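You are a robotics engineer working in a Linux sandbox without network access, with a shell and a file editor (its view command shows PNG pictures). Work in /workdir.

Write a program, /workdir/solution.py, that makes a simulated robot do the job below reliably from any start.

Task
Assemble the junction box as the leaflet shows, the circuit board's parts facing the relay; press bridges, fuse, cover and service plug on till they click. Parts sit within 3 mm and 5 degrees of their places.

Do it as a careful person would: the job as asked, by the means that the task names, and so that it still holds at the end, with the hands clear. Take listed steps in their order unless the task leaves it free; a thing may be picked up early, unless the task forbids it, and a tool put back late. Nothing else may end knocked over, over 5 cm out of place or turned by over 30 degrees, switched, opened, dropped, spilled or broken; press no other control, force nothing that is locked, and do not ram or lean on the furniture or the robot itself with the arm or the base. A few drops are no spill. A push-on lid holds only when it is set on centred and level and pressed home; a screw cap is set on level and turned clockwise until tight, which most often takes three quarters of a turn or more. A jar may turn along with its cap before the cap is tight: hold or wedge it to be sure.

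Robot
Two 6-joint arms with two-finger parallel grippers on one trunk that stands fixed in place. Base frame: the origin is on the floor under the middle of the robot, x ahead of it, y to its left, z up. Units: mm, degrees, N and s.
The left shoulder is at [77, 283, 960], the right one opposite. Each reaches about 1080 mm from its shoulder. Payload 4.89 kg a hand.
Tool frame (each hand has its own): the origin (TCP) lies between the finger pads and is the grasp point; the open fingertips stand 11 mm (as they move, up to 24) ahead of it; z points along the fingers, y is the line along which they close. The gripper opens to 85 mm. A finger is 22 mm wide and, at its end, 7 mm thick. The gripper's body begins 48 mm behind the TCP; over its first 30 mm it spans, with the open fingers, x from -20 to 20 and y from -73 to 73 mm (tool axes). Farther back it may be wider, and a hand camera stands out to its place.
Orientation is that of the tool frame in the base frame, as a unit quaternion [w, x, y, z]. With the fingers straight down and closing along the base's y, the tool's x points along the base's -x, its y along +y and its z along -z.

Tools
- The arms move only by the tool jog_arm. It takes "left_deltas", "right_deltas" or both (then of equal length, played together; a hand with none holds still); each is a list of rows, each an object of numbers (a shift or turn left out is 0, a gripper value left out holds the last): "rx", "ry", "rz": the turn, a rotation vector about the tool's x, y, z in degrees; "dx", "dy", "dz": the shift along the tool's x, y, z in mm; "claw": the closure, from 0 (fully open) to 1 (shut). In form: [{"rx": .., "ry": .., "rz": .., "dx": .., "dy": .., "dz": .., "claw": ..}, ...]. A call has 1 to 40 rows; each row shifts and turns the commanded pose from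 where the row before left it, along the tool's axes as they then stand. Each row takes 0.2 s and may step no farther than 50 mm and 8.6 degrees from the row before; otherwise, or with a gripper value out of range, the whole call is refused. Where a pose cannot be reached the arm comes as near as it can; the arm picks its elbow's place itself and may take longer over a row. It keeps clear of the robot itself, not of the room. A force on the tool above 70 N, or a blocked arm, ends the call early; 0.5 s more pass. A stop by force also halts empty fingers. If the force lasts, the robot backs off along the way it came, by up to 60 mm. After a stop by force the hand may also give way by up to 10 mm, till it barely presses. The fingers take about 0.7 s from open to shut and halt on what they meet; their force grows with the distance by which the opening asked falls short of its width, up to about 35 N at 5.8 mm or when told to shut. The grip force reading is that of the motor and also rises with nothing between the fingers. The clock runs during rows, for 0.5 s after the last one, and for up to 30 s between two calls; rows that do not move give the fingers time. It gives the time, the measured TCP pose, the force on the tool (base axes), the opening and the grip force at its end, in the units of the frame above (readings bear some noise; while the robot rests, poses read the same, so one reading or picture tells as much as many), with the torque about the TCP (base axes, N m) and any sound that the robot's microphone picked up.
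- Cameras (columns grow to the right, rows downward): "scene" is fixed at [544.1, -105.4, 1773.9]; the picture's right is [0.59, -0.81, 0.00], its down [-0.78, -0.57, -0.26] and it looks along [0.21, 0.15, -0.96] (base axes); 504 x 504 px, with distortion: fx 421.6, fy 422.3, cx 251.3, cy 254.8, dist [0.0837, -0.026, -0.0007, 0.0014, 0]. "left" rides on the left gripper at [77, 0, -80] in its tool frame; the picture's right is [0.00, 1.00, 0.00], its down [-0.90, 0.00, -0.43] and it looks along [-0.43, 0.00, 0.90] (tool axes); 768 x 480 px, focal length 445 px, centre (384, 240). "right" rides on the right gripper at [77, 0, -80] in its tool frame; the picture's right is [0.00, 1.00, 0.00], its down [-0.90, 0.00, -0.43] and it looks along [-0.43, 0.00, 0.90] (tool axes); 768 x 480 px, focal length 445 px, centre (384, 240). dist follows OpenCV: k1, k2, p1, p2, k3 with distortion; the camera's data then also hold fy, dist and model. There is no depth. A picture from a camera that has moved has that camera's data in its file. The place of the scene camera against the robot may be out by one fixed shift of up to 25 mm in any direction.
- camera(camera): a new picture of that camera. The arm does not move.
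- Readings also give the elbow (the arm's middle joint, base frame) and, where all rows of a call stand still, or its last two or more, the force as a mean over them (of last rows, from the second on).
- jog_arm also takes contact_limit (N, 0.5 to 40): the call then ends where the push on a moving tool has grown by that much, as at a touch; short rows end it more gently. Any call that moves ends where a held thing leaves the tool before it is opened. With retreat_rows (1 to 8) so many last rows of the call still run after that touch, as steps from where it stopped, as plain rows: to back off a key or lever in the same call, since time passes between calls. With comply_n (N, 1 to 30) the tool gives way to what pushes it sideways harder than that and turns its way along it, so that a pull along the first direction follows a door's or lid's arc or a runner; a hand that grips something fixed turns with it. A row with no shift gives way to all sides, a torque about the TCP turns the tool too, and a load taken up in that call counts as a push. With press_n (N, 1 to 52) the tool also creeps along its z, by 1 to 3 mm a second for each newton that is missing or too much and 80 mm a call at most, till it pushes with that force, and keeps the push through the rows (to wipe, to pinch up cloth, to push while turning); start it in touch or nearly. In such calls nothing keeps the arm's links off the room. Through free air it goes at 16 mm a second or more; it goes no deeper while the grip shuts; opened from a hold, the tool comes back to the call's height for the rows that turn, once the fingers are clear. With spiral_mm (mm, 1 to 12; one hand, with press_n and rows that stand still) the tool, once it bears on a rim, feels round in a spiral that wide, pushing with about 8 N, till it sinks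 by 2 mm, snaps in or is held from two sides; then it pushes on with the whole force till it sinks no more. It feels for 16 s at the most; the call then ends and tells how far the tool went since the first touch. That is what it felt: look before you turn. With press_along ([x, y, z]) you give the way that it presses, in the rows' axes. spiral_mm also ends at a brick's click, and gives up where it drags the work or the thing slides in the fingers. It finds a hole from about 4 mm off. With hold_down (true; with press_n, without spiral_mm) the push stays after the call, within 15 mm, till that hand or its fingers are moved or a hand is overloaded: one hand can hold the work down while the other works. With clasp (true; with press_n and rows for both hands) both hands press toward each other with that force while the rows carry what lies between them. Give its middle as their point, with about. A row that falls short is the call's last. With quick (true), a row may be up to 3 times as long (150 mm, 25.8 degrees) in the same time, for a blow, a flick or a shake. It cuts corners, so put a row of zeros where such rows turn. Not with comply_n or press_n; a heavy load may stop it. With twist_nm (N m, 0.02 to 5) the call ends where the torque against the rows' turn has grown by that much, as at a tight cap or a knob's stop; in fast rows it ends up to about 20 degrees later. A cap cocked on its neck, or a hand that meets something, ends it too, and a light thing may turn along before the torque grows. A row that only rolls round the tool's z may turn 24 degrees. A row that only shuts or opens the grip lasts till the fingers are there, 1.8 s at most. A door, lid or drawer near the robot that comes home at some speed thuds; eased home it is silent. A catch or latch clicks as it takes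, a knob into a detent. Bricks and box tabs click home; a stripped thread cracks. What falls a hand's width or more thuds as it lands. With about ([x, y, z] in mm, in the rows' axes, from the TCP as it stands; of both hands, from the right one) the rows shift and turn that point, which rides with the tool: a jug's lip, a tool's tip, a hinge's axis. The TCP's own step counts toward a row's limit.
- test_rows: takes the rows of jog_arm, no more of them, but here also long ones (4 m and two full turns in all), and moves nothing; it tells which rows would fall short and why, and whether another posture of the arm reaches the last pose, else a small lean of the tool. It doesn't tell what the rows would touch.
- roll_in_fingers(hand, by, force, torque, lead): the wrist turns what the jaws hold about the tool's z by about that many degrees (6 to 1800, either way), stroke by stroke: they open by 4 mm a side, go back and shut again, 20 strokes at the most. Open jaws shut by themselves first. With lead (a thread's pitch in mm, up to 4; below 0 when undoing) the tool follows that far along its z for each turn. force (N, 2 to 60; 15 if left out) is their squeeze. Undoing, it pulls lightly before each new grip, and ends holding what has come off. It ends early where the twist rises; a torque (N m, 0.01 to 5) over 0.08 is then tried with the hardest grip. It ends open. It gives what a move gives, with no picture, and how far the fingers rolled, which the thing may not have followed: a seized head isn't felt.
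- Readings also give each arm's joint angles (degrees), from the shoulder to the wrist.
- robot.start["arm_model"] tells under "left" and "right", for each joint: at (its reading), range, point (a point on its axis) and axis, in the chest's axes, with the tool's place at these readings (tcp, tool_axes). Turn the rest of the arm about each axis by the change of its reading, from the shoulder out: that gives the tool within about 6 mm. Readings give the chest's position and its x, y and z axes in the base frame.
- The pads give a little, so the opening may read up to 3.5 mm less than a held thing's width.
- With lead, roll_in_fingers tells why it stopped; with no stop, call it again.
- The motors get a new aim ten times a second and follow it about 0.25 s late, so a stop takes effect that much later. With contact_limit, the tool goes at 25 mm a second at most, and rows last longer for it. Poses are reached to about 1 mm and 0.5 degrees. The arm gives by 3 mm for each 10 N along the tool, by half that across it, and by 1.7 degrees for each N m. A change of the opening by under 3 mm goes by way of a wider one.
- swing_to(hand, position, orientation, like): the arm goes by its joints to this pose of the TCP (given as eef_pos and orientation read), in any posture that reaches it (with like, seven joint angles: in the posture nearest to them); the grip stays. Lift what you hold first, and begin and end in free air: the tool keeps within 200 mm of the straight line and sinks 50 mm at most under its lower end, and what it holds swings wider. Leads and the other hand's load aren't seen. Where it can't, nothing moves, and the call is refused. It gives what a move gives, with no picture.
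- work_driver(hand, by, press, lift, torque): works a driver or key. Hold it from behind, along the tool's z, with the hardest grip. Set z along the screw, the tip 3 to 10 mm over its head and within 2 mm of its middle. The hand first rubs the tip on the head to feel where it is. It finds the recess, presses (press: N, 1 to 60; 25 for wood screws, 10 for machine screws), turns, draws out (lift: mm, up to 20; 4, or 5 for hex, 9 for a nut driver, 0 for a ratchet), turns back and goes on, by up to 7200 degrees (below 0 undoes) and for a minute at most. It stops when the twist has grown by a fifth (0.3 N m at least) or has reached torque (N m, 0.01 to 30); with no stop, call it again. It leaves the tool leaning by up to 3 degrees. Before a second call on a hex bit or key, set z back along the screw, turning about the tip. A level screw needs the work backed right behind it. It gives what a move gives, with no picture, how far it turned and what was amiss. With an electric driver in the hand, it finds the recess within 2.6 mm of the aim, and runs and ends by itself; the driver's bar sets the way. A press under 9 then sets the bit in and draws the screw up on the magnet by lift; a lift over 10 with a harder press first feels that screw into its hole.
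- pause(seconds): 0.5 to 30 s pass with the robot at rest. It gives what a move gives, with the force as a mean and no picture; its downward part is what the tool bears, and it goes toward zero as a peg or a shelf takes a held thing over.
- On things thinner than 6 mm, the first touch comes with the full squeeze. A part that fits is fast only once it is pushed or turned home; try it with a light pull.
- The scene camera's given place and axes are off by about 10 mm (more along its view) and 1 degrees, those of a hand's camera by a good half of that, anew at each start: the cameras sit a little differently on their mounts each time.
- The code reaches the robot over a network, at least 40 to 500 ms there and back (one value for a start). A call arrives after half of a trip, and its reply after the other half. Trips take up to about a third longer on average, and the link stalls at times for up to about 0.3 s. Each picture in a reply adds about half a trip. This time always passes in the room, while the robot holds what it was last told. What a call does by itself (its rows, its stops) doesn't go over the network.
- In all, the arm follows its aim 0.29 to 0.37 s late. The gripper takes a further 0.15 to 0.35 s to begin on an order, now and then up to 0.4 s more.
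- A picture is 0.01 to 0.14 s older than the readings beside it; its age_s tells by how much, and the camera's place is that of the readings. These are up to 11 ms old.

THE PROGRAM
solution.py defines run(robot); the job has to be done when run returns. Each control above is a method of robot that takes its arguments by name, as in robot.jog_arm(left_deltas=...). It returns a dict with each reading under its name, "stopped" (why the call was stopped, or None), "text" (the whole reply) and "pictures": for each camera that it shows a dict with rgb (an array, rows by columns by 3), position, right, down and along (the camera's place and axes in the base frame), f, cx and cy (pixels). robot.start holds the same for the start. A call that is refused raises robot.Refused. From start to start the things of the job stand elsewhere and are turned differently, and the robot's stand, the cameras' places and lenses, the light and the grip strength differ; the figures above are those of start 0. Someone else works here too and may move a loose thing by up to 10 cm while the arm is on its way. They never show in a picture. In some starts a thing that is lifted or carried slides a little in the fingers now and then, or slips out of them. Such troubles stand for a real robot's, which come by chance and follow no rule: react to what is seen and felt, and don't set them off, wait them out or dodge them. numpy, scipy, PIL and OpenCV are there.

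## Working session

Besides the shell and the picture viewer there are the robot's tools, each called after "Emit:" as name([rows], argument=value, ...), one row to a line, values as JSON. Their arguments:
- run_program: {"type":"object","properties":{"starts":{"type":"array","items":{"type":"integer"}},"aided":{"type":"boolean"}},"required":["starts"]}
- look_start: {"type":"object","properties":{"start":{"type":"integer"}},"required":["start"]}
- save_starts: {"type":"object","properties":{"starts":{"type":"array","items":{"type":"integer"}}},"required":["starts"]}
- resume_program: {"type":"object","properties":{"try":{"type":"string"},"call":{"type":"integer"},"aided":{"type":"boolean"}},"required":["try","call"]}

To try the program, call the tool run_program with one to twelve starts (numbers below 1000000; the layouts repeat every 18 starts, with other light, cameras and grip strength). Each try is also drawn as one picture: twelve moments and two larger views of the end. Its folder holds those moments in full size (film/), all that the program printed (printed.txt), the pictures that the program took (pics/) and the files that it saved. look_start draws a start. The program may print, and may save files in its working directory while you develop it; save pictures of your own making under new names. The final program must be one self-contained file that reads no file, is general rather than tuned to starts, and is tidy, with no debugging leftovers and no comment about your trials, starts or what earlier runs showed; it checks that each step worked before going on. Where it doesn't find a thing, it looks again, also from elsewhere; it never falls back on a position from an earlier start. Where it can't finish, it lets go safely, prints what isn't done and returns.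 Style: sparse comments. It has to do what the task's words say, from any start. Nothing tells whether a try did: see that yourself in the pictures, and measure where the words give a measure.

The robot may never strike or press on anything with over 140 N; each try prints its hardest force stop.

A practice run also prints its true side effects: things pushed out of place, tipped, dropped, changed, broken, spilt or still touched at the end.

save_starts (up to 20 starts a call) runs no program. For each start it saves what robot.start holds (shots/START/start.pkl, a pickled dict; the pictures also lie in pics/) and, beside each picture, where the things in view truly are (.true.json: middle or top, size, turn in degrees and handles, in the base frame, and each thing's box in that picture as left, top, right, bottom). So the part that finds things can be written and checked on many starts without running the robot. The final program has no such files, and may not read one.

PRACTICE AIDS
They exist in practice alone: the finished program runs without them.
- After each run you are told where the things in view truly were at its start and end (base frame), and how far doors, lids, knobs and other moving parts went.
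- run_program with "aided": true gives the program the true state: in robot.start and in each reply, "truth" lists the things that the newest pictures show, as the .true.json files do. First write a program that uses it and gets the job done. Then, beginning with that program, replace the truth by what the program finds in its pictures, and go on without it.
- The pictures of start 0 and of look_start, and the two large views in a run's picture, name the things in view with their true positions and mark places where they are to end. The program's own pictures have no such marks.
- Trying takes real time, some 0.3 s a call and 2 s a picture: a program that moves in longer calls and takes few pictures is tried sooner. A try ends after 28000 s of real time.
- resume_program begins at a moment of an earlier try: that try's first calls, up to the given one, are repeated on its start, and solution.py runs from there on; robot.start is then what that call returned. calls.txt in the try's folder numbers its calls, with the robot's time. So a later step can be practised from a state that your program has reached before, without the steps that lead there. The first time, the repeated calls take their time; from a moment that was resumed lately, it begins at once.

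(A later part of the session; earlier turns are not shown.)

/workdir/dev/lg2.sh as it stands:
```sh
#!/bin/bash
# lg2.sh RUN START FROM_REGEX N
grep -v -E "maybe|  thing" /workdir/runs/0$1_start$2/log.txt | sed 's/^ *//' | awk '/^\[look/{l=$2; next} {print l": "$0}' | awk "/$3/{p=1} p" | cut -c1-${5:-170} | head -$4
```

```bash
cd /workdir && sed -n 1,380p src/2_vision.py
```

```text
# ---------------------------------------------------------------- pictures

class View:
    """A picture with its camera; mount corrects the camera's given pose."""

    def __init__(self, picture, mount=None):
        self.raw = picture["rgb"]
        u, _, v = np.linalg.svd(np.stack([picture["right"], picture["down"], picture["along"]], 1))
        self.given = np.eye(4)
        self.given[:3, :3], self.given[:3, 3] = u @ v, picture["position"]
        self.T = self.given if mount is None else self.given @ mount
        self.focal = picture["f"]
        self.centre = np.array([picture["cx"], picture["cy"]], float) - 0.5
        self.size = np.array(self.raw.shape[1::-1])
        self.blockers = []

    @cached_property
    def rgb(self):
        return self.raw.astype(np.float32)

    @property
    def eye(self):
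        return self.T[:3, 3]

    def project(self, points, T=None):
        seen = apply(inv(self.T if T is None else T), points)
        depth = np.maximum(seen[..., 2], 1.0)
        return np.clip(seen[..., :2] / depth[..., None], -5, 5) * self.focal + self.centre, depth

    def sample(self, image, pixels):
        return cv2.remap(image, pixels.astype(np.float32), None, cv2.INTER_LINEAR, borderMode=cv2.BORDER_CONSTANT)

    def drop(self, points, z):
        """Where points appear on the level z."""
        return self.eye[:2] + (points[..., :2] - self.eye[:2]) * ((self.eye[2] - z) / np.maximum(self.eye[2] - points[..., 2:], 5))

    def sees(self, points, border=4, others=()):
        pixels, _ = self.project(points)
        seen = ((pixels > border) & (pixels < self.size - 1 - border)).all(1)
        for boxes, T in [*self.blockers, *others]:
            back = inv(T)
            seen &= ~crossed(boxes, apply(back, points), apply(back, self.eye)).any(1)
        return seen

    @cached_property
    def open(self):
        return 1 - self.fill(hull for boxes, T in self.blockers for hull in apply(T, corners(boxes))).astype(np.float32)

    @cached_property
    def tones(self):
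        """Redness, blueness and lightness, against those of the bench."""
        logs = np.log(cv2.GaussianBlur(self.rgb, (0, 0), 0.7) + 4)
        tones = np.dstack([logs[..., 0] - logs[..., 1], logs[..., 2] - logs[..., 1], logs.mean(2)])
        small = cv2.resize(tones, None, fx=0.25, fy=0.25, interpolation=cv2.INTER_AREA)
        cool = small[..., 1] - small[..., 0]
        lit = (self.open[2::4, 2::4] > 0) & (small[..., 2] > 3.9)
        levels = np.arange(-0.2, 0.7, 0.01)
        shares = np.array([np.mean(np.exp(-0.5 * ((cool[lit] - level) / 0.025) ** 2)) for level in levels])
        peaks = [k for k in range(1, len(levels) - 1) if shares[k - 1] <= shares[k] > max(shares[k + 1], 0.06)]
        bench = lit & (abs(cool - levels[peaks[-1] if peaks else shares.argmax()]) < 0.07)
        usual = np.median(small[bench], 0)
        weight = (bench & (abs(small[..., 2] - usual[2]) < 0.4)).astype(np.float32)[..., None]
        local = (cv2.GaussianBlur(small * weight, (0, 0), 14) + 0.02 * usual) / (cv2.GaussianBlur(weight, (0, 0), 14)[..., None] + 0.02)
        return tones - cv2.resize(local, tuple(self.size))

    def mask(self, colour):
        red, blue, light = np.moveaxis(self.tones, 2, 0)
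        cool = blue - red
        plain = (cool < -0.09) & (cool > -0.5)
        return {"bench": lambda: (abs(cool) < 0.09) & (abs(light) < 0.45),
                "grey": lambda: (plain & (light < -0.05)) | (light < -0.7) | (red > 0.4),
                "black": lambda: plain | ((light < -0.8) & (abs(cool + 0.1) < 0.3)) | ((light < -1.4) & (abs(cool) < 0.6)),
                "white": lambda: (cool < -0.14) & (cool > -0.5) & (light > -0.35),
                "orange": lambda: (red > 0.42 - 0.25 * np.clip(light * 3, 0, 1)) & (blue < -0.3) & (red > -0.42 * blue),
                "gold": lambda: (red > 0.1) & (red < 0.5) & (blue < -0.45) & (red < -0.6 * blue),
                "yellow": lambda: (red > 0.05) & (red < 0.36) & (blue < -0.4) & (light > -0.3),
                "blue": lambda: (cool > 0.08) & (blue > 0.085),
                "green": lambda: (red < -0.15) & (blue < -0.08),
                "navy": lambda: ((cool > 0.12) & (blue > 0.085)) | ((red < -0.15) & (blue < -0.08)) | (light < -0.9),
                }[colour]().astype(np.float32)

    def fill(self, hulls):
        mask = np.zeros(self.rgb.shape[:2], np.uint8)
        for hull in hulls:
            cv2.fillConvexPoly(mask, cv2.convexHull(np.round(self.project(hull)[0]).astype(np.int32)), 1)
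        return mask

    def covered(self, thing):
        """The pixels that a thing covers."""
        return self.fill(apply(thing.T, corners(thing.kind.boxes[:thing.kind.outline]))) * self.open > 0


class Chart:
    """A view laid out on a level, with rows along y and columns along x."""

    def __init__(self, view, z, low, high, cell):
        self.view, self.z, self.low, self.cell = view, z, np.array(low, float), cell
        x, y = np.meshgrid(np.arange(low[0], high[0], cell), np.arange(low[1], high[1], cell))
        self.pixels = view.project(np.dstack([x, y, np.full_like(x, z)]))[0]
        self.open = view.sample(view.open, self.pixels)

    def lay(self, image):
        return self.view.sample(image, self.pixels)

    def paint(self, canvas, hulls, value, origin=None, grow=0.0):
        for hull in hulls:
            cells = (self.view.drop(hull, self.z) - (self.low if origin is None else origin)) / self.cell
            polygon = cv2.convexHull(np.round(np.clip(cells, -3000, 3000) * 16).astype(np.int32))
            cv2.fillConvexPoly(canvas, polygon, value, shift=4)
            if grow:
                cv2.polylines(canvas, [polygon], True, value, max(1, int(2 * grow / self.cell)), shift=4)
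        return canvas

    def match(self, mask, hulls_at, at, yaws, reach, rim):
        """The best (score, xy, yaw) of a silhouette near a place: filled inside, empty around."""
        best = (-1.0, at, 0.0)
        span = max(norm(self.view.drop(np.vstack(hulls_at(at, yaw)), self.z) - at, axis=1).max() for yaw in yaws[::3])
        half, slack = int((min(span, 700) + rim) / self.cell) + 2, int(reach / self.cell) + 1
        col, row = np.round((at - self.low) / self.cell).astype(int)
        at = self.low + self.cell * np.array([col, row])
        side = (2 * (half + slack) + 1,) * 2
        move = np.float32([[1, 0, half + slack - col], [0, 1, half + slack - row]])
        inside, known = (cv2.warpAffine(a, move, side, flags=cv2.INTER_NEAREST) for a in (mask * self.open, self.open))
        inside += 0.4 * (1 - known)
        disc = cv2.getStructuringElement(cv2.MORPH_ELLIPSE, (2 * max(1, round(rim / self.cell)) + 1,) * 2)
        for yaw in yaws:
            shape = self.paint(np.zeros((2 * half + 1,) * 2, np.float32), hulls_at(at, yaw), 1.0, at - half * self.cell)
            ring = cv2.dilate(shape, disc) - shape
            scores = cv2.matchTemplate(inside, shape / shape.sum() - ring / max(ring.sum(), 1), cv2.TM_CCORR)
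            _, score, _, cell = cv2.minMaxLoc(scores)
            if score > best[0]:
                best = (score, at + (np.array(cell) - slack) * self.cell, yaw)
        return best

    def blobs(self, mask, least, most):
        count, _, stats, middles = cv2.connectedComponentsWithStats((mask * self.open > 0.5).astype(np.uint8))
        areas = stats[:, cv2.CC_STAT_AREA] * self.cell ** 2
        return [(self.low + middles[k] * self.cell, stats[k, 2:4].max() * self.cell)
                for k in range(1, count) if least < areas[k] < most]


def spot(view, kind, floor, low, high, hidden):
    """Things of a kind that stand on the level floor between two corners, best first."""
    shape = corners(kind.boxes[:kind.outline])
    extent = np.ptp(shape.reshape(-1, 3), axis=0)
    middle = (shape.min((0, 1)) + shape.max((0, 1))) / 2
    large = extent.max() > 150
    cell = 3.0 if large else float(np.clip((view.eye[2] - floor) / view.focal * 1.2, 0.8, 1.6))
    chart = Chart(view, floor + (15 if large else middle[2]), low, high, cell)
    mask = chart.lay(view.mask(kind.colour))
    chart.paint(mask, hidden, 0.0, grow=4)

    def placed(xy, yaw):
        return pose(*xy, floor, yaw) @ pose(-middle[0], -middle[1])

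    def hulls_at(xy, yaw):
        return apply(placed(xy, yaw), shape)

    area = extent[0] * max(extent[1], 6)
    found = []
    opened = cv2.morphologyEx(mask, cv2.MORPH_OPEN, np.ones((5, 5) if large else (2, 2), np.uint8))
    for at, span in chart.blobs(opened, 0.25 * area, 9 * area + 4000):
        rim = 12 if large else 5
        reach = max(12.0, (span - extent[:2].min()) / 2)
        for _ in range(1 if large or span < extent.max() * 1.7 else 2):
            _, xy, yaw = chart.match(mask, hulls_at, at, np.arange(0, 180, 10), reach, rim)
            score, xy, yaw = chart.match(mask, hulls_at, xy, yaw + np.arange(-8, 9, 2), 3 * cell, rim)
            if score > 0.3:
                found.append(Thing(kind, placed(xy, yaw), score))
                chart.paint(mask, hulls_at(xy, yaw), 0.0)
    return sorted(found, key=lambda thing: -thing.score)


def spot_leaflet(view, floor, low, high):
    """The white sheet that leans back from the bench, with bench along its foot and lower sides."""
    chart = Chart(view, floor, low - 300, high + 300, 4.0)
    white, bench = (chart.lay(cv2.GaussianBlur(view.mask(colour), (0, 0), 1.5)) for colour in ("white", "bench"))
    foot, side, slope = np.linspace(-195, 195, 12), np.linspace(15, 130, 5), np.array([0, 0.45, 0.89])
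    sheet = np.array([[x, 0, 0] + up * slope for x in foot for up in (8, 60)]
                     + [[s * 202, 0, 0] + up * slope for s in SIDES for up in side])
    around = np.array([[x, -12, 0] for x in foot] + [[s * 226, 0, 0] + up * slope for s in SIDES for up in side])
    best = (0.0, None)
    for step, yaws in ((12, np.arange(-130, -49, 4)), (3, np.arange(-4, 5))):
        if best[1] is not None:
            low, high, yaws = best[1][:2, 3] - 15, best[1][:2, 3] + 15, yaws + yaw_of(best[1])
        x, y = (a.ravel() for a in np.meshgrid(np.arange(low[0], high[0], step), np.arange(low[1], high[1], step)))
        for yaw in yaws:
            def seen(image, points):
                points = np.c_[x, y, 0 * x][:, None] + apply(pose(z=floor, yaw=yaw), points)
                return view.sample(image, (view.drop(points, floor) - chart.low) / chart.cell).mean(1)
            scores = seen(white, sheet) * (seen(bench, around) + 1 - seen(white, around)) / 2
            if scores.max() > best[0]:
                best = (scores.max(), pose(x[scores.argmax()], y[scores.argmax()], floor, yaw))
    return [Thing(LEAFLET, best[1], best[0], 8.0)] if best[0] > 0.5 else []


def bench_outline(views, floor, low, high):
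    """The corners of the bench's top, as far as the pictures show it."""
    charts = [Chart(view, floor, low, high, 5.0) for view in views]
    shown = sum(chart.lay(chart.view.mask("bench")) * chart.open for chart in charts)
    top = (shown > 0.5 * sum(chart.open for chart in charts) + 0.1).astype(np.uint8)
    _, labels, stats, _ = cv2.connectedComponentsWithStats(cv2.morphologyEx(top, cv2.MORPH_OPEN, np.ones((5, 5), np.uint8)))
    return low + 5.0 * cv2.convexHull(cv2.findNonZero(np.uint8(labels == 1 + stats[1:, cv2.CC_STAT_AREA].argmax())))[:, 0]


def spot_cover(view, floor, low, high, hidden=()):
    """A yellow label with the cover's dark rim round it."""
    chart = Chart(view, floor + 69, low, high, 1.5)
    mask = chart.paint(chart.lay(view.mask("yellow")), hidden, 0.0)
    grey = chart.lay(view.rgb.mean(2))
    dark = np.clip(cv2.morphologyEx(grey, cv2.MORPH_BLACKHAT, np.ones((7, 7), np.uint8)) / (grey + 20) * 4, 0, 1)
    dark = cv2.GaussianBlur(cv2.dilate(np.where(chart.open > 0.9, dark, np.float32(0.3)), np.ones((3, 3), np.uint8)), (0, 0), 1)
    rim = np.array([[x, 76 * s] for x in np.linspace(-115, 115, 24) for s in SIDES]
                   + [[121 * s, y] for y in np.linspace(-70, 70, 15) for s in SIDES]) - [82, -12]
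    label = np.array(list(product((-23, -12, 0, 12, 23), (-13, 13))))
    found = []
    for at, span in chart.blobs(cv2.morphologyEx(mask, cv2.MORPH_CLOSE, np.ones((7, 7), np.uint8)), 500, 2400):
        starts = at + np.array(list(product(np.arange(-9, 10, 1.5), repeat=2)))
        best = (0.0, None)
        for yaw, scale in product(np.arange(0, 360, 1.5), (0.97, 1.0, 1.03)):
            turn = pose(yaw=yaw)[:2, :2].T * scale
            dim, lit = (view.sample(image, (starts[:, None] + points @ turn - chart.low) / chart.cell).mean(1)
                        for image, points in ((dark, rim), (mask, label)))
            scores = dim * (0.4 + 0.6 * lit)
            if scores.max() > best[0]:
                best = (scores.max(), pose(*starts[scores.argmax()], floor, yaw) @ pose(-82, 12))
        if best[0] > 0.33:
            found.append(Thing(COVER, best[1], best[0]))
    return sorted(found, key=lambda thing: -thing.score)[:1]


def spot_base(view, floor, low, high, hidden=()):
    """The grey plate, turned so that the tower and the copper lie where they belong."""
    tower = [[x, y, 50] for x in (-20, -15, 15, 20) for y in (28, 42)]
    copper = [[0, 35, 65], [-100, -44, 35], [-40, -44, 35]]
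    warm = cv2.dilate((view.tones[..., 0] > 0.35).astype(np.float32), np.ones((21, 21), np.uint8))

    def likeness(T):
        return sum(view.sample(image, view.project(apply(T, points))[0][None]).mean()
                   for image, points in ((-view.tones[..., 2], tower), (2 * warm, copper)))

    return [Thing(BASE, max((base.T, base.T @ pose(yaw=180)), key=likeness), base.score)
            for base in spot(view, BASE, floor, low, high, hidden)[:1] if base.score > 0.5]


def spot_parts(view, kinds, floor, low, high, hidden):
    """Small things on the bench; where two kinds claim a place, the likelier one has it."""
    found = []
    for kind in kinds:
        for thing in spot(view, kind, floor, low, high, hidden):
            if view.sees(apply(thing.T, kind.points)).mean() > 0.85 and on_bench(view, thing):
                # A bright blade of the fuse may have been taken for a part of its body.
                starts = [thing.T @ pose(x) for x in ((0, 10, -10) if kind is FUSE else (0,))]
                thing.T, share = max((fit([view], kind, T, T, [3, 3, 0, 0, 0, 4]) for T in starts), key=lambda result: result[1])
                thing.score = (thing.score + share) / 2
                if thing.score > 0.45 and shaded_like(view, thing):
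                    found.append(thing)
    kept, taken = [], np.zeros(view.open.shape, bool)
    for thing in sorted(found, key=lambda thing: -thing.score):
        covered = view.covered(thing)
        if taken[covered].mean() < 0.25:
            kept.append(thing)
            taken |= covered
    return kept


def shaded_like(view, thing):
    """Tells apart the kinds that share a hue."""
    red, blue, light = view.tones[view.covered(thing)].T
    if thing.kind is CONTACTOR:
        return np.mean(light < -0.6) > 0.12
    if thing.kind is FUSE:
        return np.mean(light < -0.6) < 0.08 and np.mean(light > 0.1) > 0.25
    green = np.mean((red < -0.15) & (blue < -0.08))
    if thing.kind is RELAY:
        return green < 0.03 and np.mean(light > -0.55) > 0.25
    return thing.kind is not HOLDER or green > 0.02


def hulls(thing, grow=0.0):
    boxes = thing.kind.boxes + np.r_[-grow, -grow, 0, grow, grow, grow, np.zeros(4)]
    return list(apply(thing.T, corners(boxes)))


def on_bench(view, thing):
    """Whether bench shows round a thing."""
    angles = np.linspace(0, 2 * np.pi, 24, endpoint=False)
    ring = np.vstack([thing.middle + (thing.kind.radius + out) * np.c_[np.cos(angles), np.sin(angles), 0 * angles] for out in (8, 25)])
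    ring = ring[view.sees(ring)]
    return len(ring) > 8 and view.sample(view.mask("bench"), view.project(ring)[0][None]).mean() > 0.25


# ---------------------------------------------------------------- fitting outlines to edges

def outline_points(view, boxes, T, others):
    """Points on the visible outlines of a shape's boxes, with their outward normals in the picture."""
    found = []
    for k, b in enumerate(boxes):
        if np.isnan(b[7]):
            continue
        core = b[:3] + b[6] + CORNERS * (b[3:6] - b[:3] - 2 * b[6])
        pixels, _ = view.project(apply(T, core))
        hull = cv2.convexHull(pixels.astype(np.float32), returnPoints=False)[:, 0]
        for i, j in zip(hull, np.roll(hull, -1)):
            along = pixels[j] - pixels[i]
            length = norm(along)
            count = int(np.clip((length - 4) / 4, 1, 45))
            if length > 3:
                normal = np.array([along[1], -along[0]]) / length
                normal *= np.sign(normal @ (pixels[i] - pixels.mean(0)))
                share = (2 + (np.arange(count)[:, None] + 0.5) * (length - 4) / count) / length
                found.append(np.c_[core[i] + share * (core[j] - core[i]), np.tile([*normal, k], (count, 1))])
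    found = np.vstack(found + [np.zeros((0, 6))])
    points, normals, owner = found[:, :3], found[:, 3:5], found[:, 5].astype(int)
    eye = apply(inv(T), view.eye)
    hit = crossed(boxes, points, eye, 0.3 + 2 * boxes[owner, 6:7])
    hit[np.arange(len(owner)), owner] = False
    seen = ~hit.any(1) & view.sees(apply(T, points), 6, others)

    # An outline against another box of the same tint does not show.
    pixels, depth = view.project(apply(T, points))
    beside = pixels + normals * (2 + boxes[owner, 6] * view.focal / depth)[:, None]
    rays = apply(inv(T) @ view.T, np.c_[(beside - view.centre) / view.focal, np.ones(len(owner))] * 2000)
    same = (boxes[owner, None, 7:] == boxes[None, :, 7:]).all(2)
    seen &= ~(crossed(boxes, rays, eye) & same).any(1)
    return points[seen], normals[seen], boxes[owner[seen]]


def edge_strengths(view, pixels, normals, tints, reach):
    """Steps along each normal, and how strongly the colour changes there as the box's tint asks."""
    steps = np.arange(-reach - 3, reach + 3.01, 0.5)
    lines = pixels[:, None] + steps[:, None] * normals[:, None]
    side = normals[:, None, ::-1] * [-1.5, 1.5]
    profile = sum(view.sample(view.rgb, lines + k * side) for k in (-1, 0, 1)) / 3
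    change = profile[:, 4:-6] - profile[:, 6:-4]
    strength = np.where(tints.any(1)[:, None], (change * tints[:, None]).sum(2), norm(change, axis=2))

    # At the edge of a coloured box the hue changes too, which it does not between its faces.
    hues = tints - tints.mean(1, keepdims=True)
    hue = (np.log(profile + 6) * hues[:, None]).sum(2)
    turn = np.clip((hue[:, :-10] - hue[:, 10:]) / 0.2, 0.15, 1)
    return steps[5:-5], np.maximum(strength, 0) * np.where(norm(hues, axis=1, keepdims=True) > 0.1, turn, 1)


def nearest_edges(steps, strength):
    before, here, after = strength[:, :-2], strength[:, 1:-1], strength[:, 2:]
    merit = here * ((here >= before) & (here > after)) * np.exp(-0.5 * (steps[1:-1] / steps[-2]) ** 2)
    best = np.arange(len(strength)), merit.argmax(1)
    bend = np.minimum(before[best] - 2 * here[best] + after[best], -1e-6)
    return steps[1:-1][best[1]] + np.clip(0.25 * (before[best] - after[best]) / bend, -0.3, 0.3), merit[best]


def fit(views, kind, T, frame, freedom, others=(), search=2.0):
    """Moves a pose about frame's axes (freedom: likely shifts and turns) till its outlines lie on edges.

    It first searches that many times as far as is likely. Gives the pose and the share of the outline found."""
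    freedom = np.array(freedom, float)
    basis = np.eye(6)[freedom > 0] * freedom[freedom > 0, None]
    inner = inv(frame) @ T
    x = np.zeros(len(basis))

    def placed(x):
        return frame @ screw(x @ basis) @ inner

    def across(view, points, normals, owners, T):
        pixels, depth = view.project(apply(T, points))
        return pixels + normals * (owners[:, 6] * view.focal / depth)[:, None]

    def edges(span, reach):
        T, nudged = placed(x), [placed(x + 0.01 * step) for step in np.eye(len(x))]
        found = []
        for view in views:
            outline = outline_points(view, kind.boxes, T, others)
            if len(outline[1]):
                pixels = across(view, *outline, T)
                slopes = np.stack([((across(view, *outline, N) - pixels) * outline[1]).sum(1) / 0.01 for N in nudged], 1)
                found.append((view, pixels, outline[1], outline[2][:, 7:], slopes))
        if sum(len(sight[1]) for sight in found) < 12:
```

```bash
cd /workdir && sed -n 380,520p src/2_vision.py; python3 dev/show.py 37.318 z 62 63 64 65 81 82 83; dev/lg2.sh 37 318 '^resistor' 30 200
```

```text
        if sum(len(sight[1]) for sight in found) < 12:
            return None
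        slopes = np.vstack([sight[4] for sight in found])
        reach = min(reach + int(span * abs(slopes).sum(1).max()), 60)
        profiles = [edge_strengths(*sight[:4], reach) for sight in found]
        return slopes, profiles[0][0], np.vstack([profile[1] for profile in profiles])

    for span in (search, search / 4) if search else ():
        if not (seen := edges(span, 2)):
            return T, 0.0
        slopes, steps, strength = seen
        tries = np.array(list(product(np.linspace(-span, span, int(6000 ** (1 / len(x))) // 2 * 2 + 1), repeat=len(x))))
        coarse = np.median(abs(slopes).sum(1)) * (tries[1, -1] - tries[0, -1])
        evidence = cv2.dilate(np.clip((strength - 2) / 8, 0, 1).astype(np.float32), np.ones((1, 2 * int(coarse / 2 + 1) + 1), np.uint8))
        evidence = cv2.GaussianBlur(evidence, (9, 1), 1.5)
        columns = np.clip(np.round(2 * (tries @ slopes.T - steps[0])).astype(int), 0, len(steps) - 1)
        scores = evidence[np.arange(len(slopes)), columns].mean(1) - 0.004 * ((x + tries) ** 2).sum(1)
        x = x + tries[scores.argmax()]

    share = 0.0
    for reach in (3, 2, 2):
        if not (seen := edges(0, reach)):
            return T, 0.0
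        slopes, (offsets, merit) = seen[0], nearest_edges(*seen[1:])
        sharp = np.clip((merit - 2) / 8, 0, 1)
        step = np.zeros(len(x))
        for scale in (reach, reach / 2, reach / 3, reach / 4, reach / 4):
            weights = sharp / (1 + ((offsets - slopes @ step) / scale) ** 2)
            step = np.linalg.solve((slopes.T * weights) @ slopes + 2 * np.eye(len(x)), (slopes.T * weights) @ offsets - 2 * x)
        x = x + step
        share = float(np.mean((abs(offsets - slopes @ step) < 1.1) & (sharp > 0.3)))
    return placed(x), share


def level_evidence(view, kind, T, others=()):
    """The share of a shape's outline that lies on edges, counting most the edges that tell its height."""
    points, normals, owners = outline_points(view, kind.boxes, T, others)
    if len(points) < 8:
        return 0.0
    pixels, depth = view.project(apply(T, points))
    telling = abs(((view.project(apply(shifted(T, z=1), points))[0] - pixels) * normals).sum(1)) ** 2 + 0.002
    pixels += normals * (owners[:, 6] * view.focal / depth)[:, None]
    offsets, merit = nearest_edges(*edge_strengths(view, pixels, normals, owners[:, 7:], 3))
    return np.average(np.clip((merit - 2) / 10, 0, 1) * np.exp(-0.5 * (offsets / 1.5) ** 2), weights=telling)


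def letters_due(view, T, others=()):
    """Which letters of a base at T should show."""
    frames = LETTERS[:, None] + [[x, y, 0.3] for x in np.linspace(-7.5, 7.5, 5) for y in np.linspace(-5, 5, 4)]
    seen = view.sees(apply(T, frames.reshape(-1, 3)), 3, [(BASE.boxes[2:], T), *others])
    return np.flatnonzero(seen.reshape(len(LETTERS), -1).all(1))


def read_letters(view, T, others=(), slack=5.0):
    """The pixel middles of the base's lettering near where the pose T puts it."""
    found = {}
    grey = view.rgb.mean(2)
    x, y = np.meshgrid(np.arange(-7 - slack, 7 + slack, 0.25), np.arange(-5 - slack, 5 + slack, 0.25))
    for k in letters_due(view, T, others):
        middle = LETTERS[k]
        pixels, _ = view.project(apply(T, middle + np.dstack([x, y, 0 * x])))
        patch = view.sample(grey, pixels)
        lift = cv2.morphologyEx(patch, cv2.MORPH_TOPHAT, np.ones((17, 17), np.uint8))
        lift[view.sample(view.tones[..., 0], pixels) > 0.4] = 0
        ground = np.median(patch)
        # Glare on the cover leaves the lettering faint.
        for peak in lift.max() * np.array([1, 0.6, 0.35]):
            if k in found or peak < (11 if ground > 130 else max(20, 0.2 * ground)):
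                break
            ink = ((lift > 0.5 * peak) & (patch > ground + 0.35 * peak)).astype(np.uint8)
            count, labels, stats, _ = cv2.connectedComponentsWithStats(cv2.dilate(ink, np.ones((5, 11), np.uint8)))
            for label in range(1, count):
                width, height = (stats[label, 2] - 10) / 4, (stats[label, 3] - 4) / 4
                if 8.5 < width < 13.5 and 5 < height < 8.8:
                    weight = np.maximum(patch - np.median(patch[(labels == label) & (ink == 0)]) - 0.25 * peak, 1e-6) * (labels == label)
                    spot = middle + [(weight * x).sum() / weight.sum(), (weight * y).sum() / weight.sum(), 0]
                    found[k] = view.project(apply(T, spot))[0]
    return found


def base_by_letters(view, T, others, slack, spread, least):
    """The base's pose, if at least so many letters are read and agree; spread is its likely error in mm."""
    letters = read_letters(view, T, others, slack)

    def misses(x, some):
        pixels, depth = view.project(apply(T @ pose(x[0], x[1], 0, x[2]), LETTERS[list(some)]))
        return (pixels - [letters[k] for k in some]) * depth[:, None] / view.focal

    for count in range(len(letters), least - 1, -1):
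        results = {some: least_squares(lambda x: np.r_[misses(x, some).ravel() / 0.3, x / [1, 1, 0.4] / spread], np.zeros(3))
                   for some in combinations(letters, count)}
        if agreed := [result for some, result in results.items() if norm(misses(result.x, some), axis=1).max() < 1.2]:
            x, y, yaw = min(agreed, key=lambda result: result.cost).x
            return T @ pose(x, y, 0, yaw)
    return None


def tells_of(view, thing):
    """Whether a picture can tell how a part sits: the board has to show its face."""
    return thing.kind is not BOARD or unit(thing.middle - view.eye) @ thing.T[:3, 1] > 0.25


def connector_shown(view, T, others):
    """How much of the white connector of a board at T shows."""
    points = apply(T, [*product((-23, -16, -9), (-6.9,), (23, 26, 29)), *product((-23, -16, -9), (-5.5, -3.5), (20.3, 31))])
    white = view.sample(view.mask("white"), view.project(points)[0][None])[0]
    return np.mean(white * view.sees(points, others=[(BOARD.boxes[:1], T), *others]))


def board_way_round(views, T, others):
    """Of the four ways in which the board can fill its outline, the one that its connector shows, if any."""
    half = BOARD.size[2] / 2
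    ways = [T @ pose(z=half, yaw=yaw, pitch=pitch) @ pose(z=-half) for yaw, pitch in product((0, 180), repeat=2)]
    shown = [max(connector_shown(view, way, others) for view in views) for way in ways]
    log("   way round", np.array(shown))  #D
    return ways[np.argmax(shown)] if max(shown) > sorted(shown)[-2] + 0.18 else None


# Marks on the long sides that tell top from bottom: their hue in red, green and blue, and lines (text, half length, foot, top).
MARKS = {RELAY: ((1, 0, -1), (("RELAY", 9, 23.7, 28.4), ("12 V", 5.7, 17.6, 22.2))),
         RESISTOR: ((-1, -1, .6), (("47 R  25 W", 15.3, 15.5, 20.1),)),
         FUSE: ((1, -1, 0), (("FUSE", 9.1, 17.4, 22.4), ("80 A", 7.1, 9.6, 14.6))),
         BRIDGE: ((1, -1, 0), (("-", 30, 12.3, 19),))}


def inked(lines, x, z):
    """How much ink lines of lettering put on points of a side."""
    ink = 0
    for text, half, foot, top in lines:
        sheet = cv2.putText(np.zeros((90, 400), np.uint8), text, (20, 60), cv2.FONT_HERSHEY_SIMPLEX, 1.5, 1, 5)
        left, upper, length, height = cv2.boundingRect(sheet)
        ink += cv2.remap(cv2.GaussianBlur(np.float32(sheet), (0, 0), height / 10), np.float32(left + length * (x / half + 1) / 2),
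                         np.float32(upper + height * (top - z) / (top - foot)), cv2.INTER_LINEAR)
    return ink


def right_way_up(views, kind, T, others):
    """Of a pose and its upturned twin, the one that the marks agree with."""
    (hue, lines), (length, width), height = MARKS[kind], kind.boxes[0, 3:5], kind.size[2]
    x, z = np.meshgrid(np.arange(4 - length, length - 4, 0.5), np.arange(3, height - 4, 0.5))
```

View /workdir/tmp/a.png

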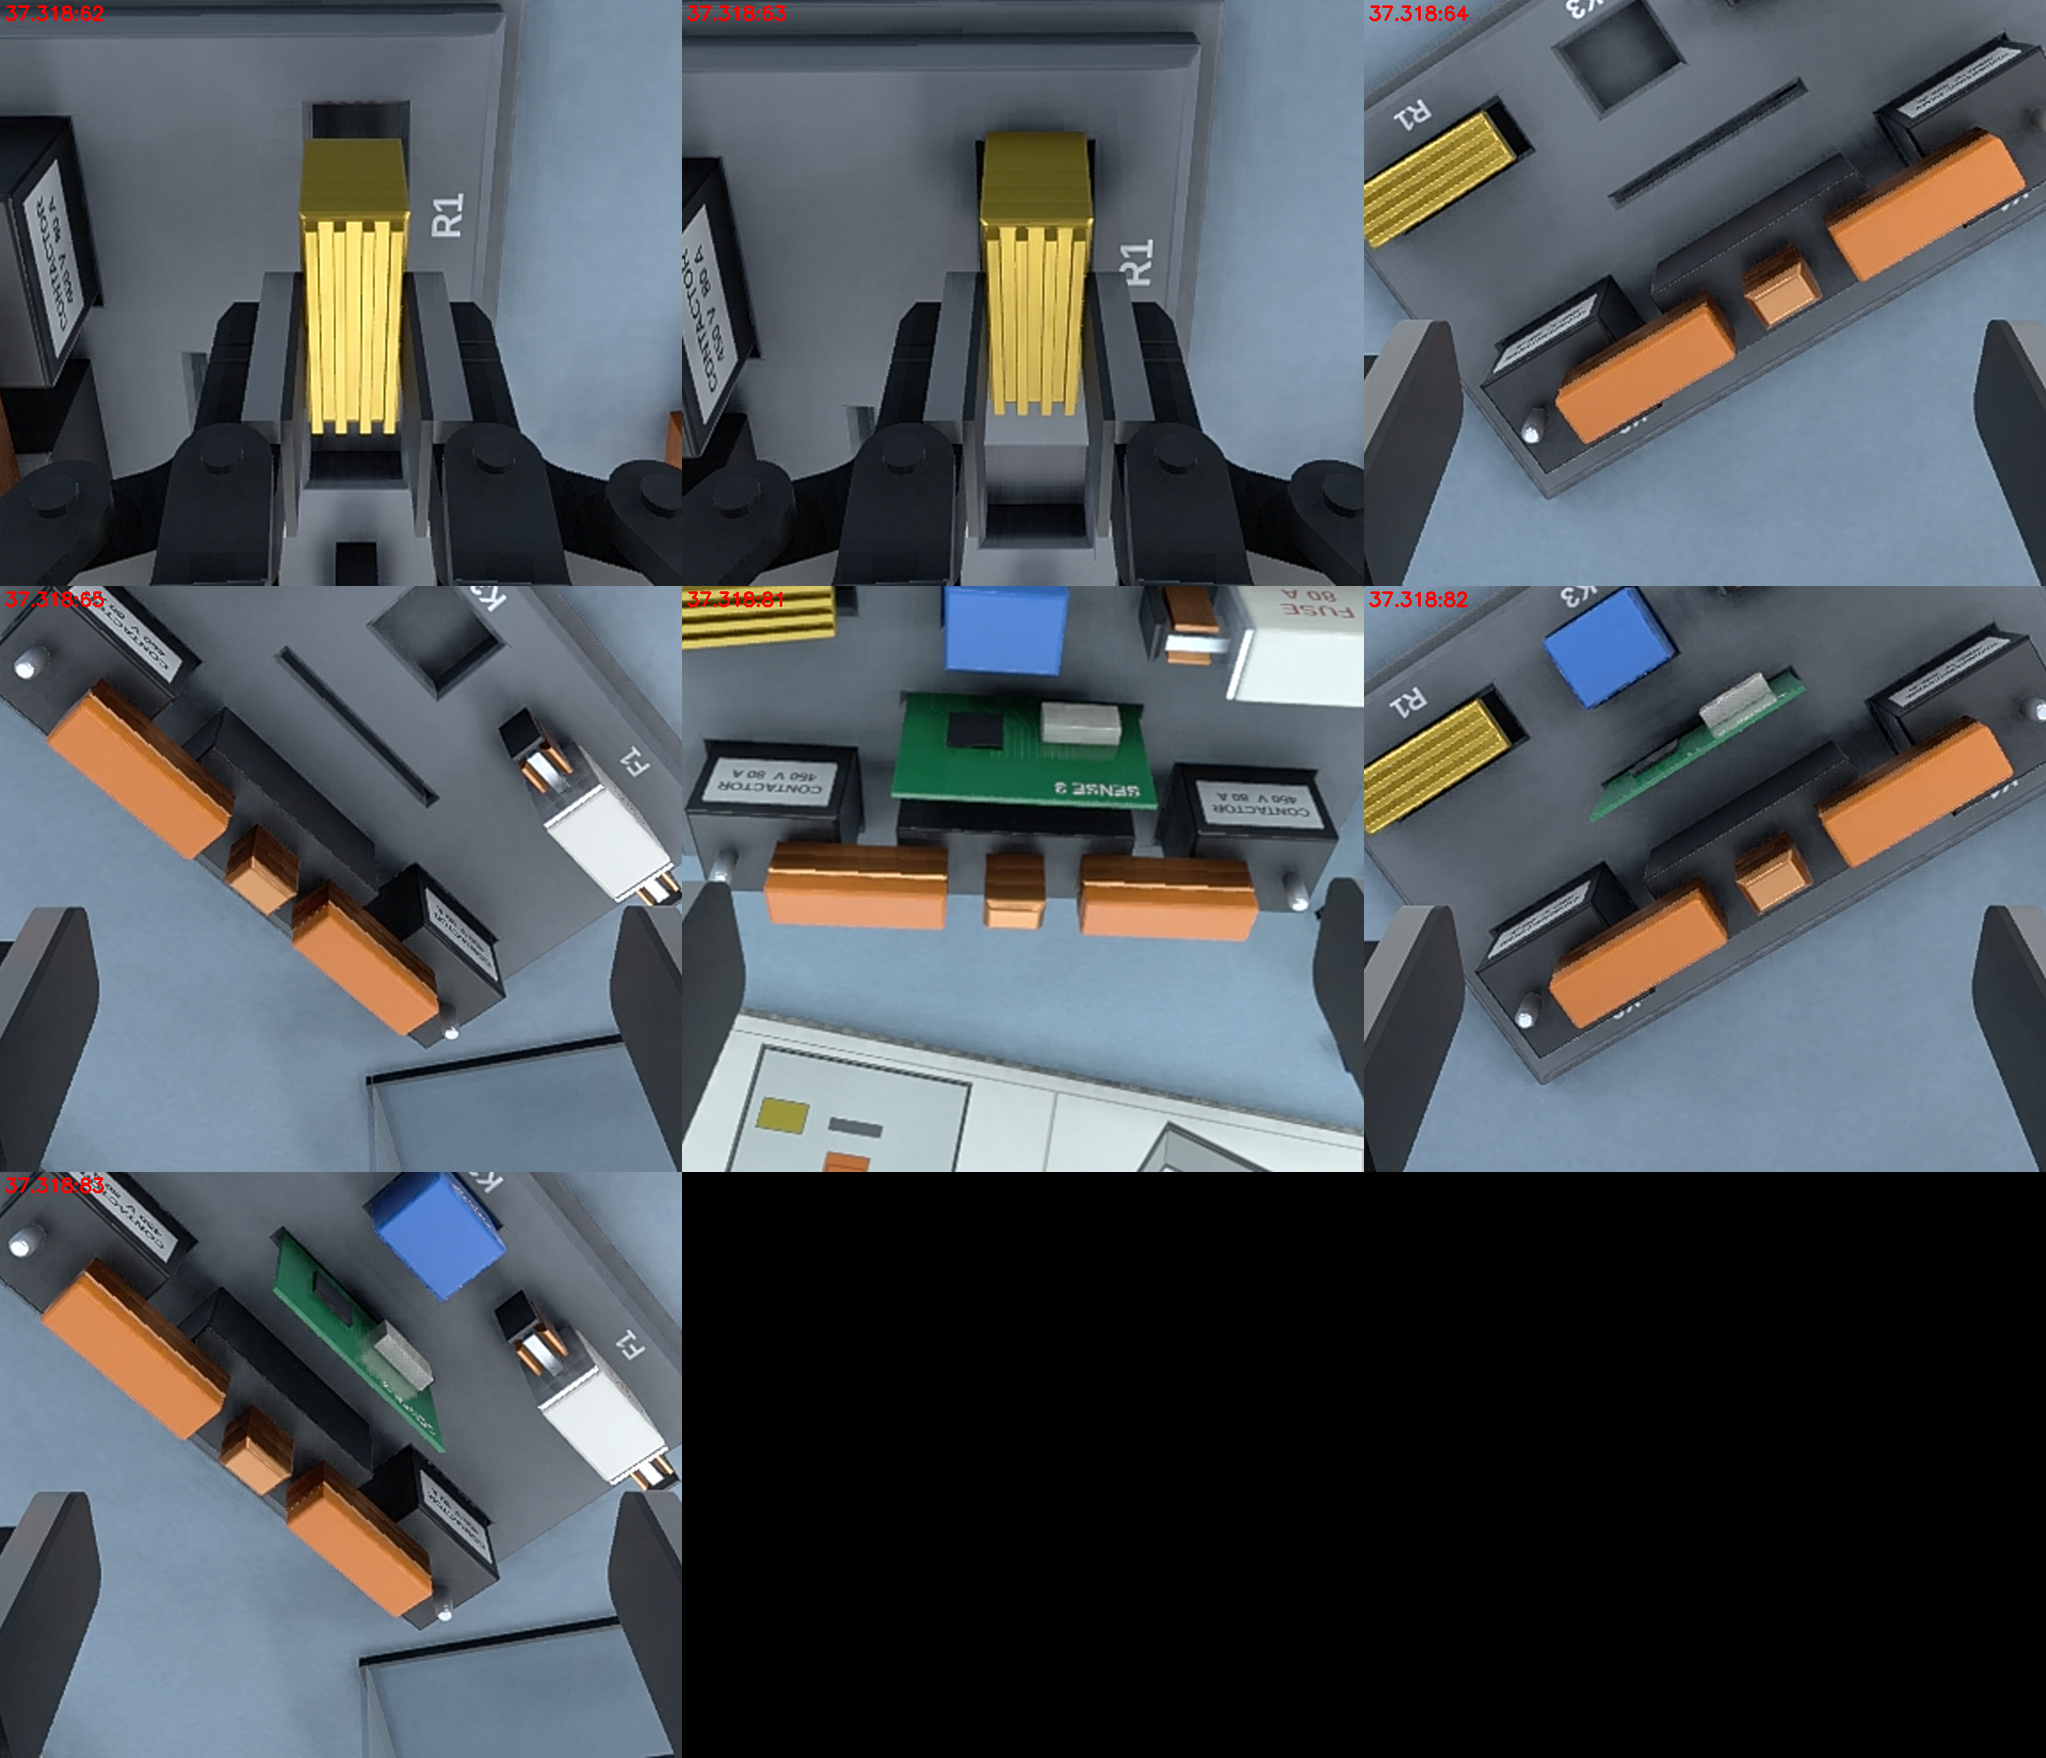

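```bash
cd /workdir && cat dev/lg2.sh; grep -n "resistor" runs/037_start318/log.txt | head -30 | cut -c1-200; cat dev/sum.py
```

```text
#!/bin/bash
# lg2.sh RUN START FROM_REGEX N
grep -v -E "maybe|  thing" /workdir/runs/0$1_start$2/log.txt | sed 's/^ *//' | awk '/^\[look/{l=$2; next} {print l": "$0}' | awk "/$3/{p=1} p" | cut -c1-${5:-170} | head -$4
29:   thing resistor [ 889.3 -371.   741.     4.7    0.     0. ] 0.91
162:resistor right grip 0 direct [ 889.8 -369.7  741.     5.5    0.     0. ]
182:   seated resistor [-0.  -0.2  0.1 -0.1  0.   0. ] 0.39 TRUE [ 0.9 -3.9  5. ] tilt 16
185:   seated resistor [-0.7 -1.   0.2  0.7 -0.1  0.2] 0.67 TRUE [ 0.9 -3.9  5. ] tilt 16
241:   seated resistor [-0.  -0.2  0.1 -0.1 -0.   0. ] 0.1 TRUE [ 0.9 -3.9  5. ] tilt 15
244:   seated resistor [-0.  -0.1  0.1 -0.2  0.  -0. ] 0.38 TRUE [ 0.9 -3.8  5. ] tilt 15
247:   seated resistor [-0.7 -1.1  0.2  0.7 -0.1  0.2] 0.64 TRUE [ 1.1 -3.5  5. ] tilt 15
"""sum.py RUN: per start: troubles, last board tilt, last lines"""
import sys,glob,re
for d in sorted(glob.glob(f'/workdir/runs/{int(sys.argv[1]):03d}_start*'),key=lambda d:int(d.split('start')[1])):
    L=open(d+'/log.txt').read().split('\n')
    last={}
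    for l in L:
        if m:=re.search(r'seated (.*?) \[.*TRUE \[(.*)\] tilt (\d+)',l): last[m[1]]=(max(abs(float(x)) for x in m[2].split()),int(m[3]))
    odd={k:v for k,v in last.items() if v[0]>2.5 or v[1]>2}
    print(d.split('start')[1],'n',len(last),'board',last.get('circuit board'),'odd',odd,'clicks',sum('snap' in l for l in L),'pressed',sum('pressed' in l for l in L),'troubles',sum('TROUBLE' in l for l in L))
```

```bash
cd /workdir && sed -n 160,190p runs/037_start318/log.txt | cut -c1-220; cat src/3_arm.py
```

```text
   base [0.1 0.4 0.  0.1 0.  0. ] 3
   seated fuse [ 0.1 -0.5  0.1 -0.1  0.  -0.5] 0.71 TRUE [ 0.1 -0.4 -1. ] tilt 0
resistor right grip 0 direct [ 889.8 -369.7  741.     5.5    0.     0. ]
      [look 58 at 531.2]
   measured [ 890.  -369.6  741.     5.5    0.     0. ] share 0.67 moved [0.2 0.1 0.  0.  0.  0. ]
   measured [ 890.  -369.6  741.     5.5    0.     0. ] share 0.67 moved [0.2 0.1 0.  0.  0.  0. ]
      [look 59 at 539.0]
   measured [ 890.  -369.1  741.     5.3    0.     0. ] share 0.9 moved [ 0.   0.5  0.  -0.2  0.   0. ]
   measured [ 890.  -369.2  741.     5.3    0.     0. ] share 0.77 moved [ 0.   0.4  0.  -0.2  0.   0. ]
   gap 17.8 force [0.  1.1 0.4] off [ 2.   0.8 -0.4 -0.1 -0.  -0.3]
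      [look 60 at 543.7]
   lifted None 17.8 [-0.1  0.   0.1]
      [look 61 at 546.7]
   hold 0.5 0.65 [0.54] TRUE [-0.3  0.1 -1.1] tilt 0
      [look 62 at 562.1]
   hold 9.5 0.68 [0.] TRUE [-0.2 -1.6 -7.7] tilt 6
   hover base [ 0.2 -0.5  0.  -0.1  0.   0. ] 1
   down [ 0.8 -0.7  5.1 -0.1 -0.1 -0.3] [-0.2  1.8  1.3] 17.8 17 (right hand): the force on the tool c 
      [look 63 at 568.6]
   hold 8.5 0.68 [0.02] TRUE [-0.  -3.3  1. ] tilt 13
      [look 64 at 581.1]
   base [ 0.1  0.1  0.  -0.   0.   0. ] 3
   seated resistor [-0.  -0.2  0.1 -0.1  0.   0. ] 0.39 TRUE [ 0.9 -3.9  5. ] tilt 16
      [look 65 at 586.3]
   base [-0.  0.  0. -0.  0.  0.] 3
   seated resistor [-0.7 -1.   0.2  0.7 -0.1  0.2] 0.67 TRUE [ 0.9 -3.9  5. ] tilt 16
relay right grip 0 direct [ 702.3 -189.5  741.   145.6    0.     0. ]
      [look 66 at 591.8]
   measured [ 702.1 -189.1  741.   145.6    0.     0. ] share 1.0 moved [-0. -0.  0. -0.  0.  0.]
   measured [ 702.1 -189.1  741.   145.6    0.     0. ] share 1.0 moved [-0. -0.  0. -0.  0.  0.]
      [look 67 at 598.7]


# ---------------------------------------------------------------- the arms

CAMERA = np.array([[0, -0.903, -0.43, 77], [1, 0, 0, 0], [0, -0.43, 0.903, -80], [0, 0, 0, 1]], float)
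WIDEST = 85.0


def fingertip(gap):
    """How far the fingertips stand ahead of the TCP."""
    return 24.1 - 55 * (1 - np.sqrt(1 - ((gap / 2 - 5) / 58) ** 2))


def finger_boxes(gap):
    tip = fingertip(gap)
    return np.array([box(0, s * (gap / 2 + out), length, width, tip - back, tip - front) for s in SIDES
                     for out, length, width, back, front in ((3.5, 23.5, 9, 39, -1), (10.5, 16, 8, 40, 5), (16, 33, 36, 70, 37))])


def hand_balls(gap):
    """Balls (x, y, z, radius) that cover the fingers, the gripper, its camera and the wrist."""
    finger = ([[x, 3.6, -back, 3.7] for x in (-7.5, 0, 7.5) for back in (3.6, 11, 19, 27)]
              + [[x, 10, -back, 3.7] for x in (-3.5, 3.5) for back in (9.5, 17, 25)]
              + [[-6, 9, -42, 10], [6, 9, -42, 10], [0, 26, -53, 10]])
    return np.array([[x, s * (gap / 2 + y), fingertip(gap) + z, radius] for s in SIDES for x, y, z, radius in finger]
                    + [[0, y, -67, 21] for y in (-53, -26, 0, 26, 53)]
                    + [[82, 0, -98, 30], [55, 0, -115, 16], [-42, 0, -103, 27],
                       [0, 0, -125, 40], [0, 0, -165, 42], [0, 0, -205, 46], [0, 0, -255, 62]])


def downward(yaw, tilt=0.0):
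    """The tool pointing down, leaning by tilt away from its camera."""
    return pose(yaw=yaw, pitch=180 - tilt)


def aimed(target, yaw, tilt, reach):
    """The tool's pose at which its camera looks at a point from that far."""
    camera = downward(yaw, tilt) @ CAMERA
    return shifted(downward(yaw, tilt), *(target - camera[:3, 2] * reach - camera[:3, 3]))


def lean_and_yaw(T):
    axis = np.cross([0, 0, -1], T[:3, 2])
    lean = axis / max(norm(axis), 1e-9) * np.degrees(np.arctan2(norm(axis), -T[2, 2]))
    return lean, yaw_of(screw([0, 0, 0, *-lean]) @ T @ downward(0))


@dataclass
class Load:
    kind: Kind
    T: np.ndarray           # in the tool's frame
    seen: np.ndarray        # the same, as the hand's camera makes it out
    gap: float              # of the fingers, when they took it
    opening: float          # to let go of it
    depth: float            # how far they then have to draw back
    dropped: bool = False
    doubtful: bool = False  # it is no longer held as it was taken, and how is not known
    mishaps: int = 0


class Arm:
    def __init__(self, robot, side, readings):
        self.robot, self.side, self.readings = robot, side, readings
        model = robot.start["arm_model"][side]
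        points, axes = np.array(model["point"]), np.array(model["axis"])
        self.shoulder = points[0] + robot.start["chest position"]
        self.upper = norm(np.cross(points[3] - points[1], axes[1]))
        self.fore = norm(np.cross(points[4] - points[3], axes[1]))
        self.offset = (points[6] - points[0]) @ axes[1]
        self.wrist = abs((points[6] - points[5]) @ axes[5])
        self.length = (points[5] - model["tcp"]) @ UP
        self.outward = np.sign(self.shoulder[1])
        self.rest = pose(420, 480 * self.outward, 1080) @ downward(0)
        self.picture = robot.start["pictures"][side]
        self.camera = inv(self.T) @ View(self.picture).given
        self.mount = np.eye(4)
        self.aim = self.T       # the commanded pose
        self.partner = None
        self.load = None
        self.clicked = False
        self.failures = Counter()   # of each grip

    @property
    def T(self):
        w, x, y, z = self.readings[self.side + "_orientation"]
        return shifted(screw([0, 0, 0, *Rotation.from_quat([x, y, z, w]).as_rotvec(degrees=True)]), *self.readings[self.side + "_eef_pos"])

    @property
    def gap(self):
        return float(np.clip(self.readings[self.side + "_finger_gap"], 0, WIDEST))

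    @property
    def holding(self):
        return bool(self.load) and not self.load.dropped and self.gap > 0.7

    def joints(self, T):
        """For one tool pose or many: the wrist's first joint as seen from the shoulder, the way to it from the second, and ahead."""
        centre = T[..., :3, 3] - self.length * T[..., :3, 2] - self.shoulder
        heading = np.arctan2(centre[..., 1], centre[..., 0]) - np.arcsin(np.clip(self.offset / norm(centre[..., :2], axis=-1), -1, 1))
        ahead = np.stack([np.cos(heading), np.sin(heading), 0 * heading], -1)
        link = unit(np.cross(T[..., :3, 2], np.cross(ahead, UP)))
        return centre + self.wrist * link - self.offset * np.cross(UP, ahead), link, ahead

    def posture(self, T):
        """The distance from shoulder to wrist, the last joint's angle and the arm's heading."""
        wrist, link, ahead = self.joints(T)
        roll = np.arctan2((link * T[..., :3, 1]).sum(-1), (link * T[..., :3, 0]).sum(-1))
        return norm(wrist, axis=-1), np.degrees(roll), np.degrees(np.arctan2(ahead[..., 1], ahead[..., 0]))

    def reaches(self, T, spare=0.0):
        stretch, roll, _ = self.posture(T)
        return (230 < stretch) & (stretch < self.upper + self.fore - 6 - spare) & (abs(roll) < 172 - spare / 2)

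    def body(self, poses, gap=None):
        """Balls that cover hand, wrist and forearm at each pose: with that gap, else as the hand is, with its load."""
        poses, balls = np.asarray(poses), hand_balls(self.gap if gap is None else gap)
        if self.load and gap is None:
            balls = np.vstack([balls, np.pad(apply(self.load.T, self.load.kind.skin), ((0, 0), (0, 1)))])
        wrist, _, ahead = self.joints(poses)
        stretch, aside = norm(wrist, axis=1, keepdims=True), np.cross(UP, ahead)
        bend = np.arccos(np.clip((self.fore ** 2 + stretch ** 2 - self.upper ** 2) / (2 * self.fore * stretch), -1, 1))
        forearm = np.sin(bend) * np.cross(unit(wrist), aside) - np.cos(bend) * unit(wrist)
        links = [wrist + share * self.offset * aside for share in (0, 0.5, 1)] + [wrist + far * forearm for far in (70, 140, 210)]
        centres = np.hstack([ride(poses, balls[:, :3]), np.stack(links, 1) + self.shoulder])
        radii = np.r_[balls[:, 3], 56, 48, 52, 45, 45, 45]
        return np.dstack([centres, np.tile(radii, (len(poses), 1))])

    def line(self, A, B, shares):
        """Poses between two, turning the way round that the last joint allows."""
        (lean_a, yaw_a), (lean_b, yaw_b) = lean_and_yaw(A), lean_and_yaw(B)
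        swing = sum(self.posture(B)[1:]) - sum(self.posture(A)[1:])
        turn = swing + wrap(yaw_b - yaw_a - swing)
        shares = np.array(shares)[:, None]
        leans = Rotation.from_rotvec(lean_a + shares * (lean_b - lean_a), degrees=True)
        poses = np.tile(np.eye(4), (len(shares), 1, 1))
        poses[:, :3, :3] = (leans * Rotation.from_rotvec((yaw_a + shares * turn) * UP, degrees=True)).as_matrix()
        poses[:, :3, 3] = A[:3, 3] + shares * (B[:3, 3] - A[:3, 3])
        return poses @ downward(0)

    def steps(self, A, B, shift, turn):
        """How many steps of this size the line takes."""
        poses = self.line(A, B, np.linspace(0, 1, 5))
        return max(apart(A, B)[0] / shift, sum(apart(*pair)[1] for pair in zip(poses, poses[1:])) / turn)

    def hear(self, reply):
        self.readings.update(reply)
        self.clicked |= "snap" in str(reply.get("heard"))
        if self.load and "left the tool" in str(reply["stopped"]):
            self.load.dropped = True
        return reply

    def call(self, rows, **options):
        return self.hear(self.robot.jog_arm(**{self.side + "_deltas": rows}, **options))

    def follow(self, poses, **options):
        """Runs through the poses; gives the reply of the last call."""
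        while True:
            rows = []
            for T in poses[:40]:
                step, self.aim = inv(self.aim) @ T, T
                rows.append(dict(zip(("dx", "dy", "dz", "rx", "ry", "rz"), map(float, [*step[:3, 3], *turn_of(step)]))))
            reply, poses = self.call(rows, **options), poses[40:]
            if reply["stopped"] or apart(self.aim, self.T)[0] > 15:
                self.aim = self.T
                return reply
            if not len(poses):
                return reply

    def travel(self, waypoints, speed=42.0):
        """With a load, it stops at a light touch."""
        poses, start = [], self.aim
        for goal in waypoints:
            count = int(self.steps(start, goal, min(speed, 20) if self.load else speed, 7.5) + 3)
            pace = np.minimum(np.minimum(np.arange(count) + 1, (count - np.arange(count)) * 0.9), 3)
            poses.extend(self.line(start, goal, np.cumsum(pace) / pace.sum()))
            start = goal
        reply = self.follow(poses + 3 * [start], **({"contact_limit": 3} if self.load else {}))
        if self.load and not self.holding:
            raise Trouble(f"the {self.load.kind.name} slipped out")
        if reply["stopped"] or apart(start, self.T)[0] > 15:
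            log("   stopped", (reply["stopped"] or "")[:80], self.force, self.gap, brief(inv(start) @ self.T))  #D
            raise Trouble(f"the {self.side} arm was stopped on its way")

    def settle(self, goal):
        """A short move in free air that ends free of the drift that relative rows gather."""
        if apart(self.aim, goal)[0] > 12:
            self.travel([goal], 20)
        x, y, z, w = Rotation.from_matrix(goal[:3, :3]).as_quat().tolist()
        try:
            reply = self.hear(self.robot.swing_to(hand=self.side, position=goal[:3, 3].tolist(), orientation=[w, x, y, z],
                                                  like=self.readings[self.side + "_joint angles"]))
            self.aim = self.T if reply["stopped"] else goal
        except self.robot.Refused as refusal:
            log("swing refused", refusal)  #D
            self.aim = self.T
            reply = self.creep(goal, 3)
        if reply["stopped"]:
            log("   stopped", reply["stopped"], self.force, self.gap)  #D
            raise Trouble(f"the {self.side} arm was stopped on its way")

    def creep(self, goal, step, limit=None):
        """A slow straight move; with limit it ends at a touch of that force."""
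        start, count = self.aim, int(self.steps(self.aim, goal, step, 2.0)) + 1
        reply = self.follow(self.line(start, goal, np.arange(1, count + 1) / count), **({"contact_limit": limit} if limit else {}))
        if "on the row's line" in (reply["stopped"] or ""):
            way = goal[:3, 3] - start[:3, 3]
            self.aim, = self.line(start, goal, [(self.T[:3, 3] - start[:3, 3]) @ way / max(way @ way, 1e-6)])
        return reply

    def open_to(self, gap):
        return self.call([{"claw": float(np.clip(1 - gap / WIDEST, 0, 1))}])

    def view(self, T=None):
        """The last picture; with T, placed as if the tool had stood there."""
        view = View(self.picture, self.mount)
        if T is not None:
            view.T = T @ self.camera @ self.mount
        view.tool = view.T @ inv(self.camera @ self.mount)
        view.blockers = [(finger_boxes(self.gap), view.tool)]
        return view

    def look(self):
        reply = self.robot.camera(camera=self.side)
        _STATE["truth"] = reply.get("truth") or []  #D
        self.picture = reply["pictures"][self.side]
        keep(self, self.view())  #D
        return self.view()
```

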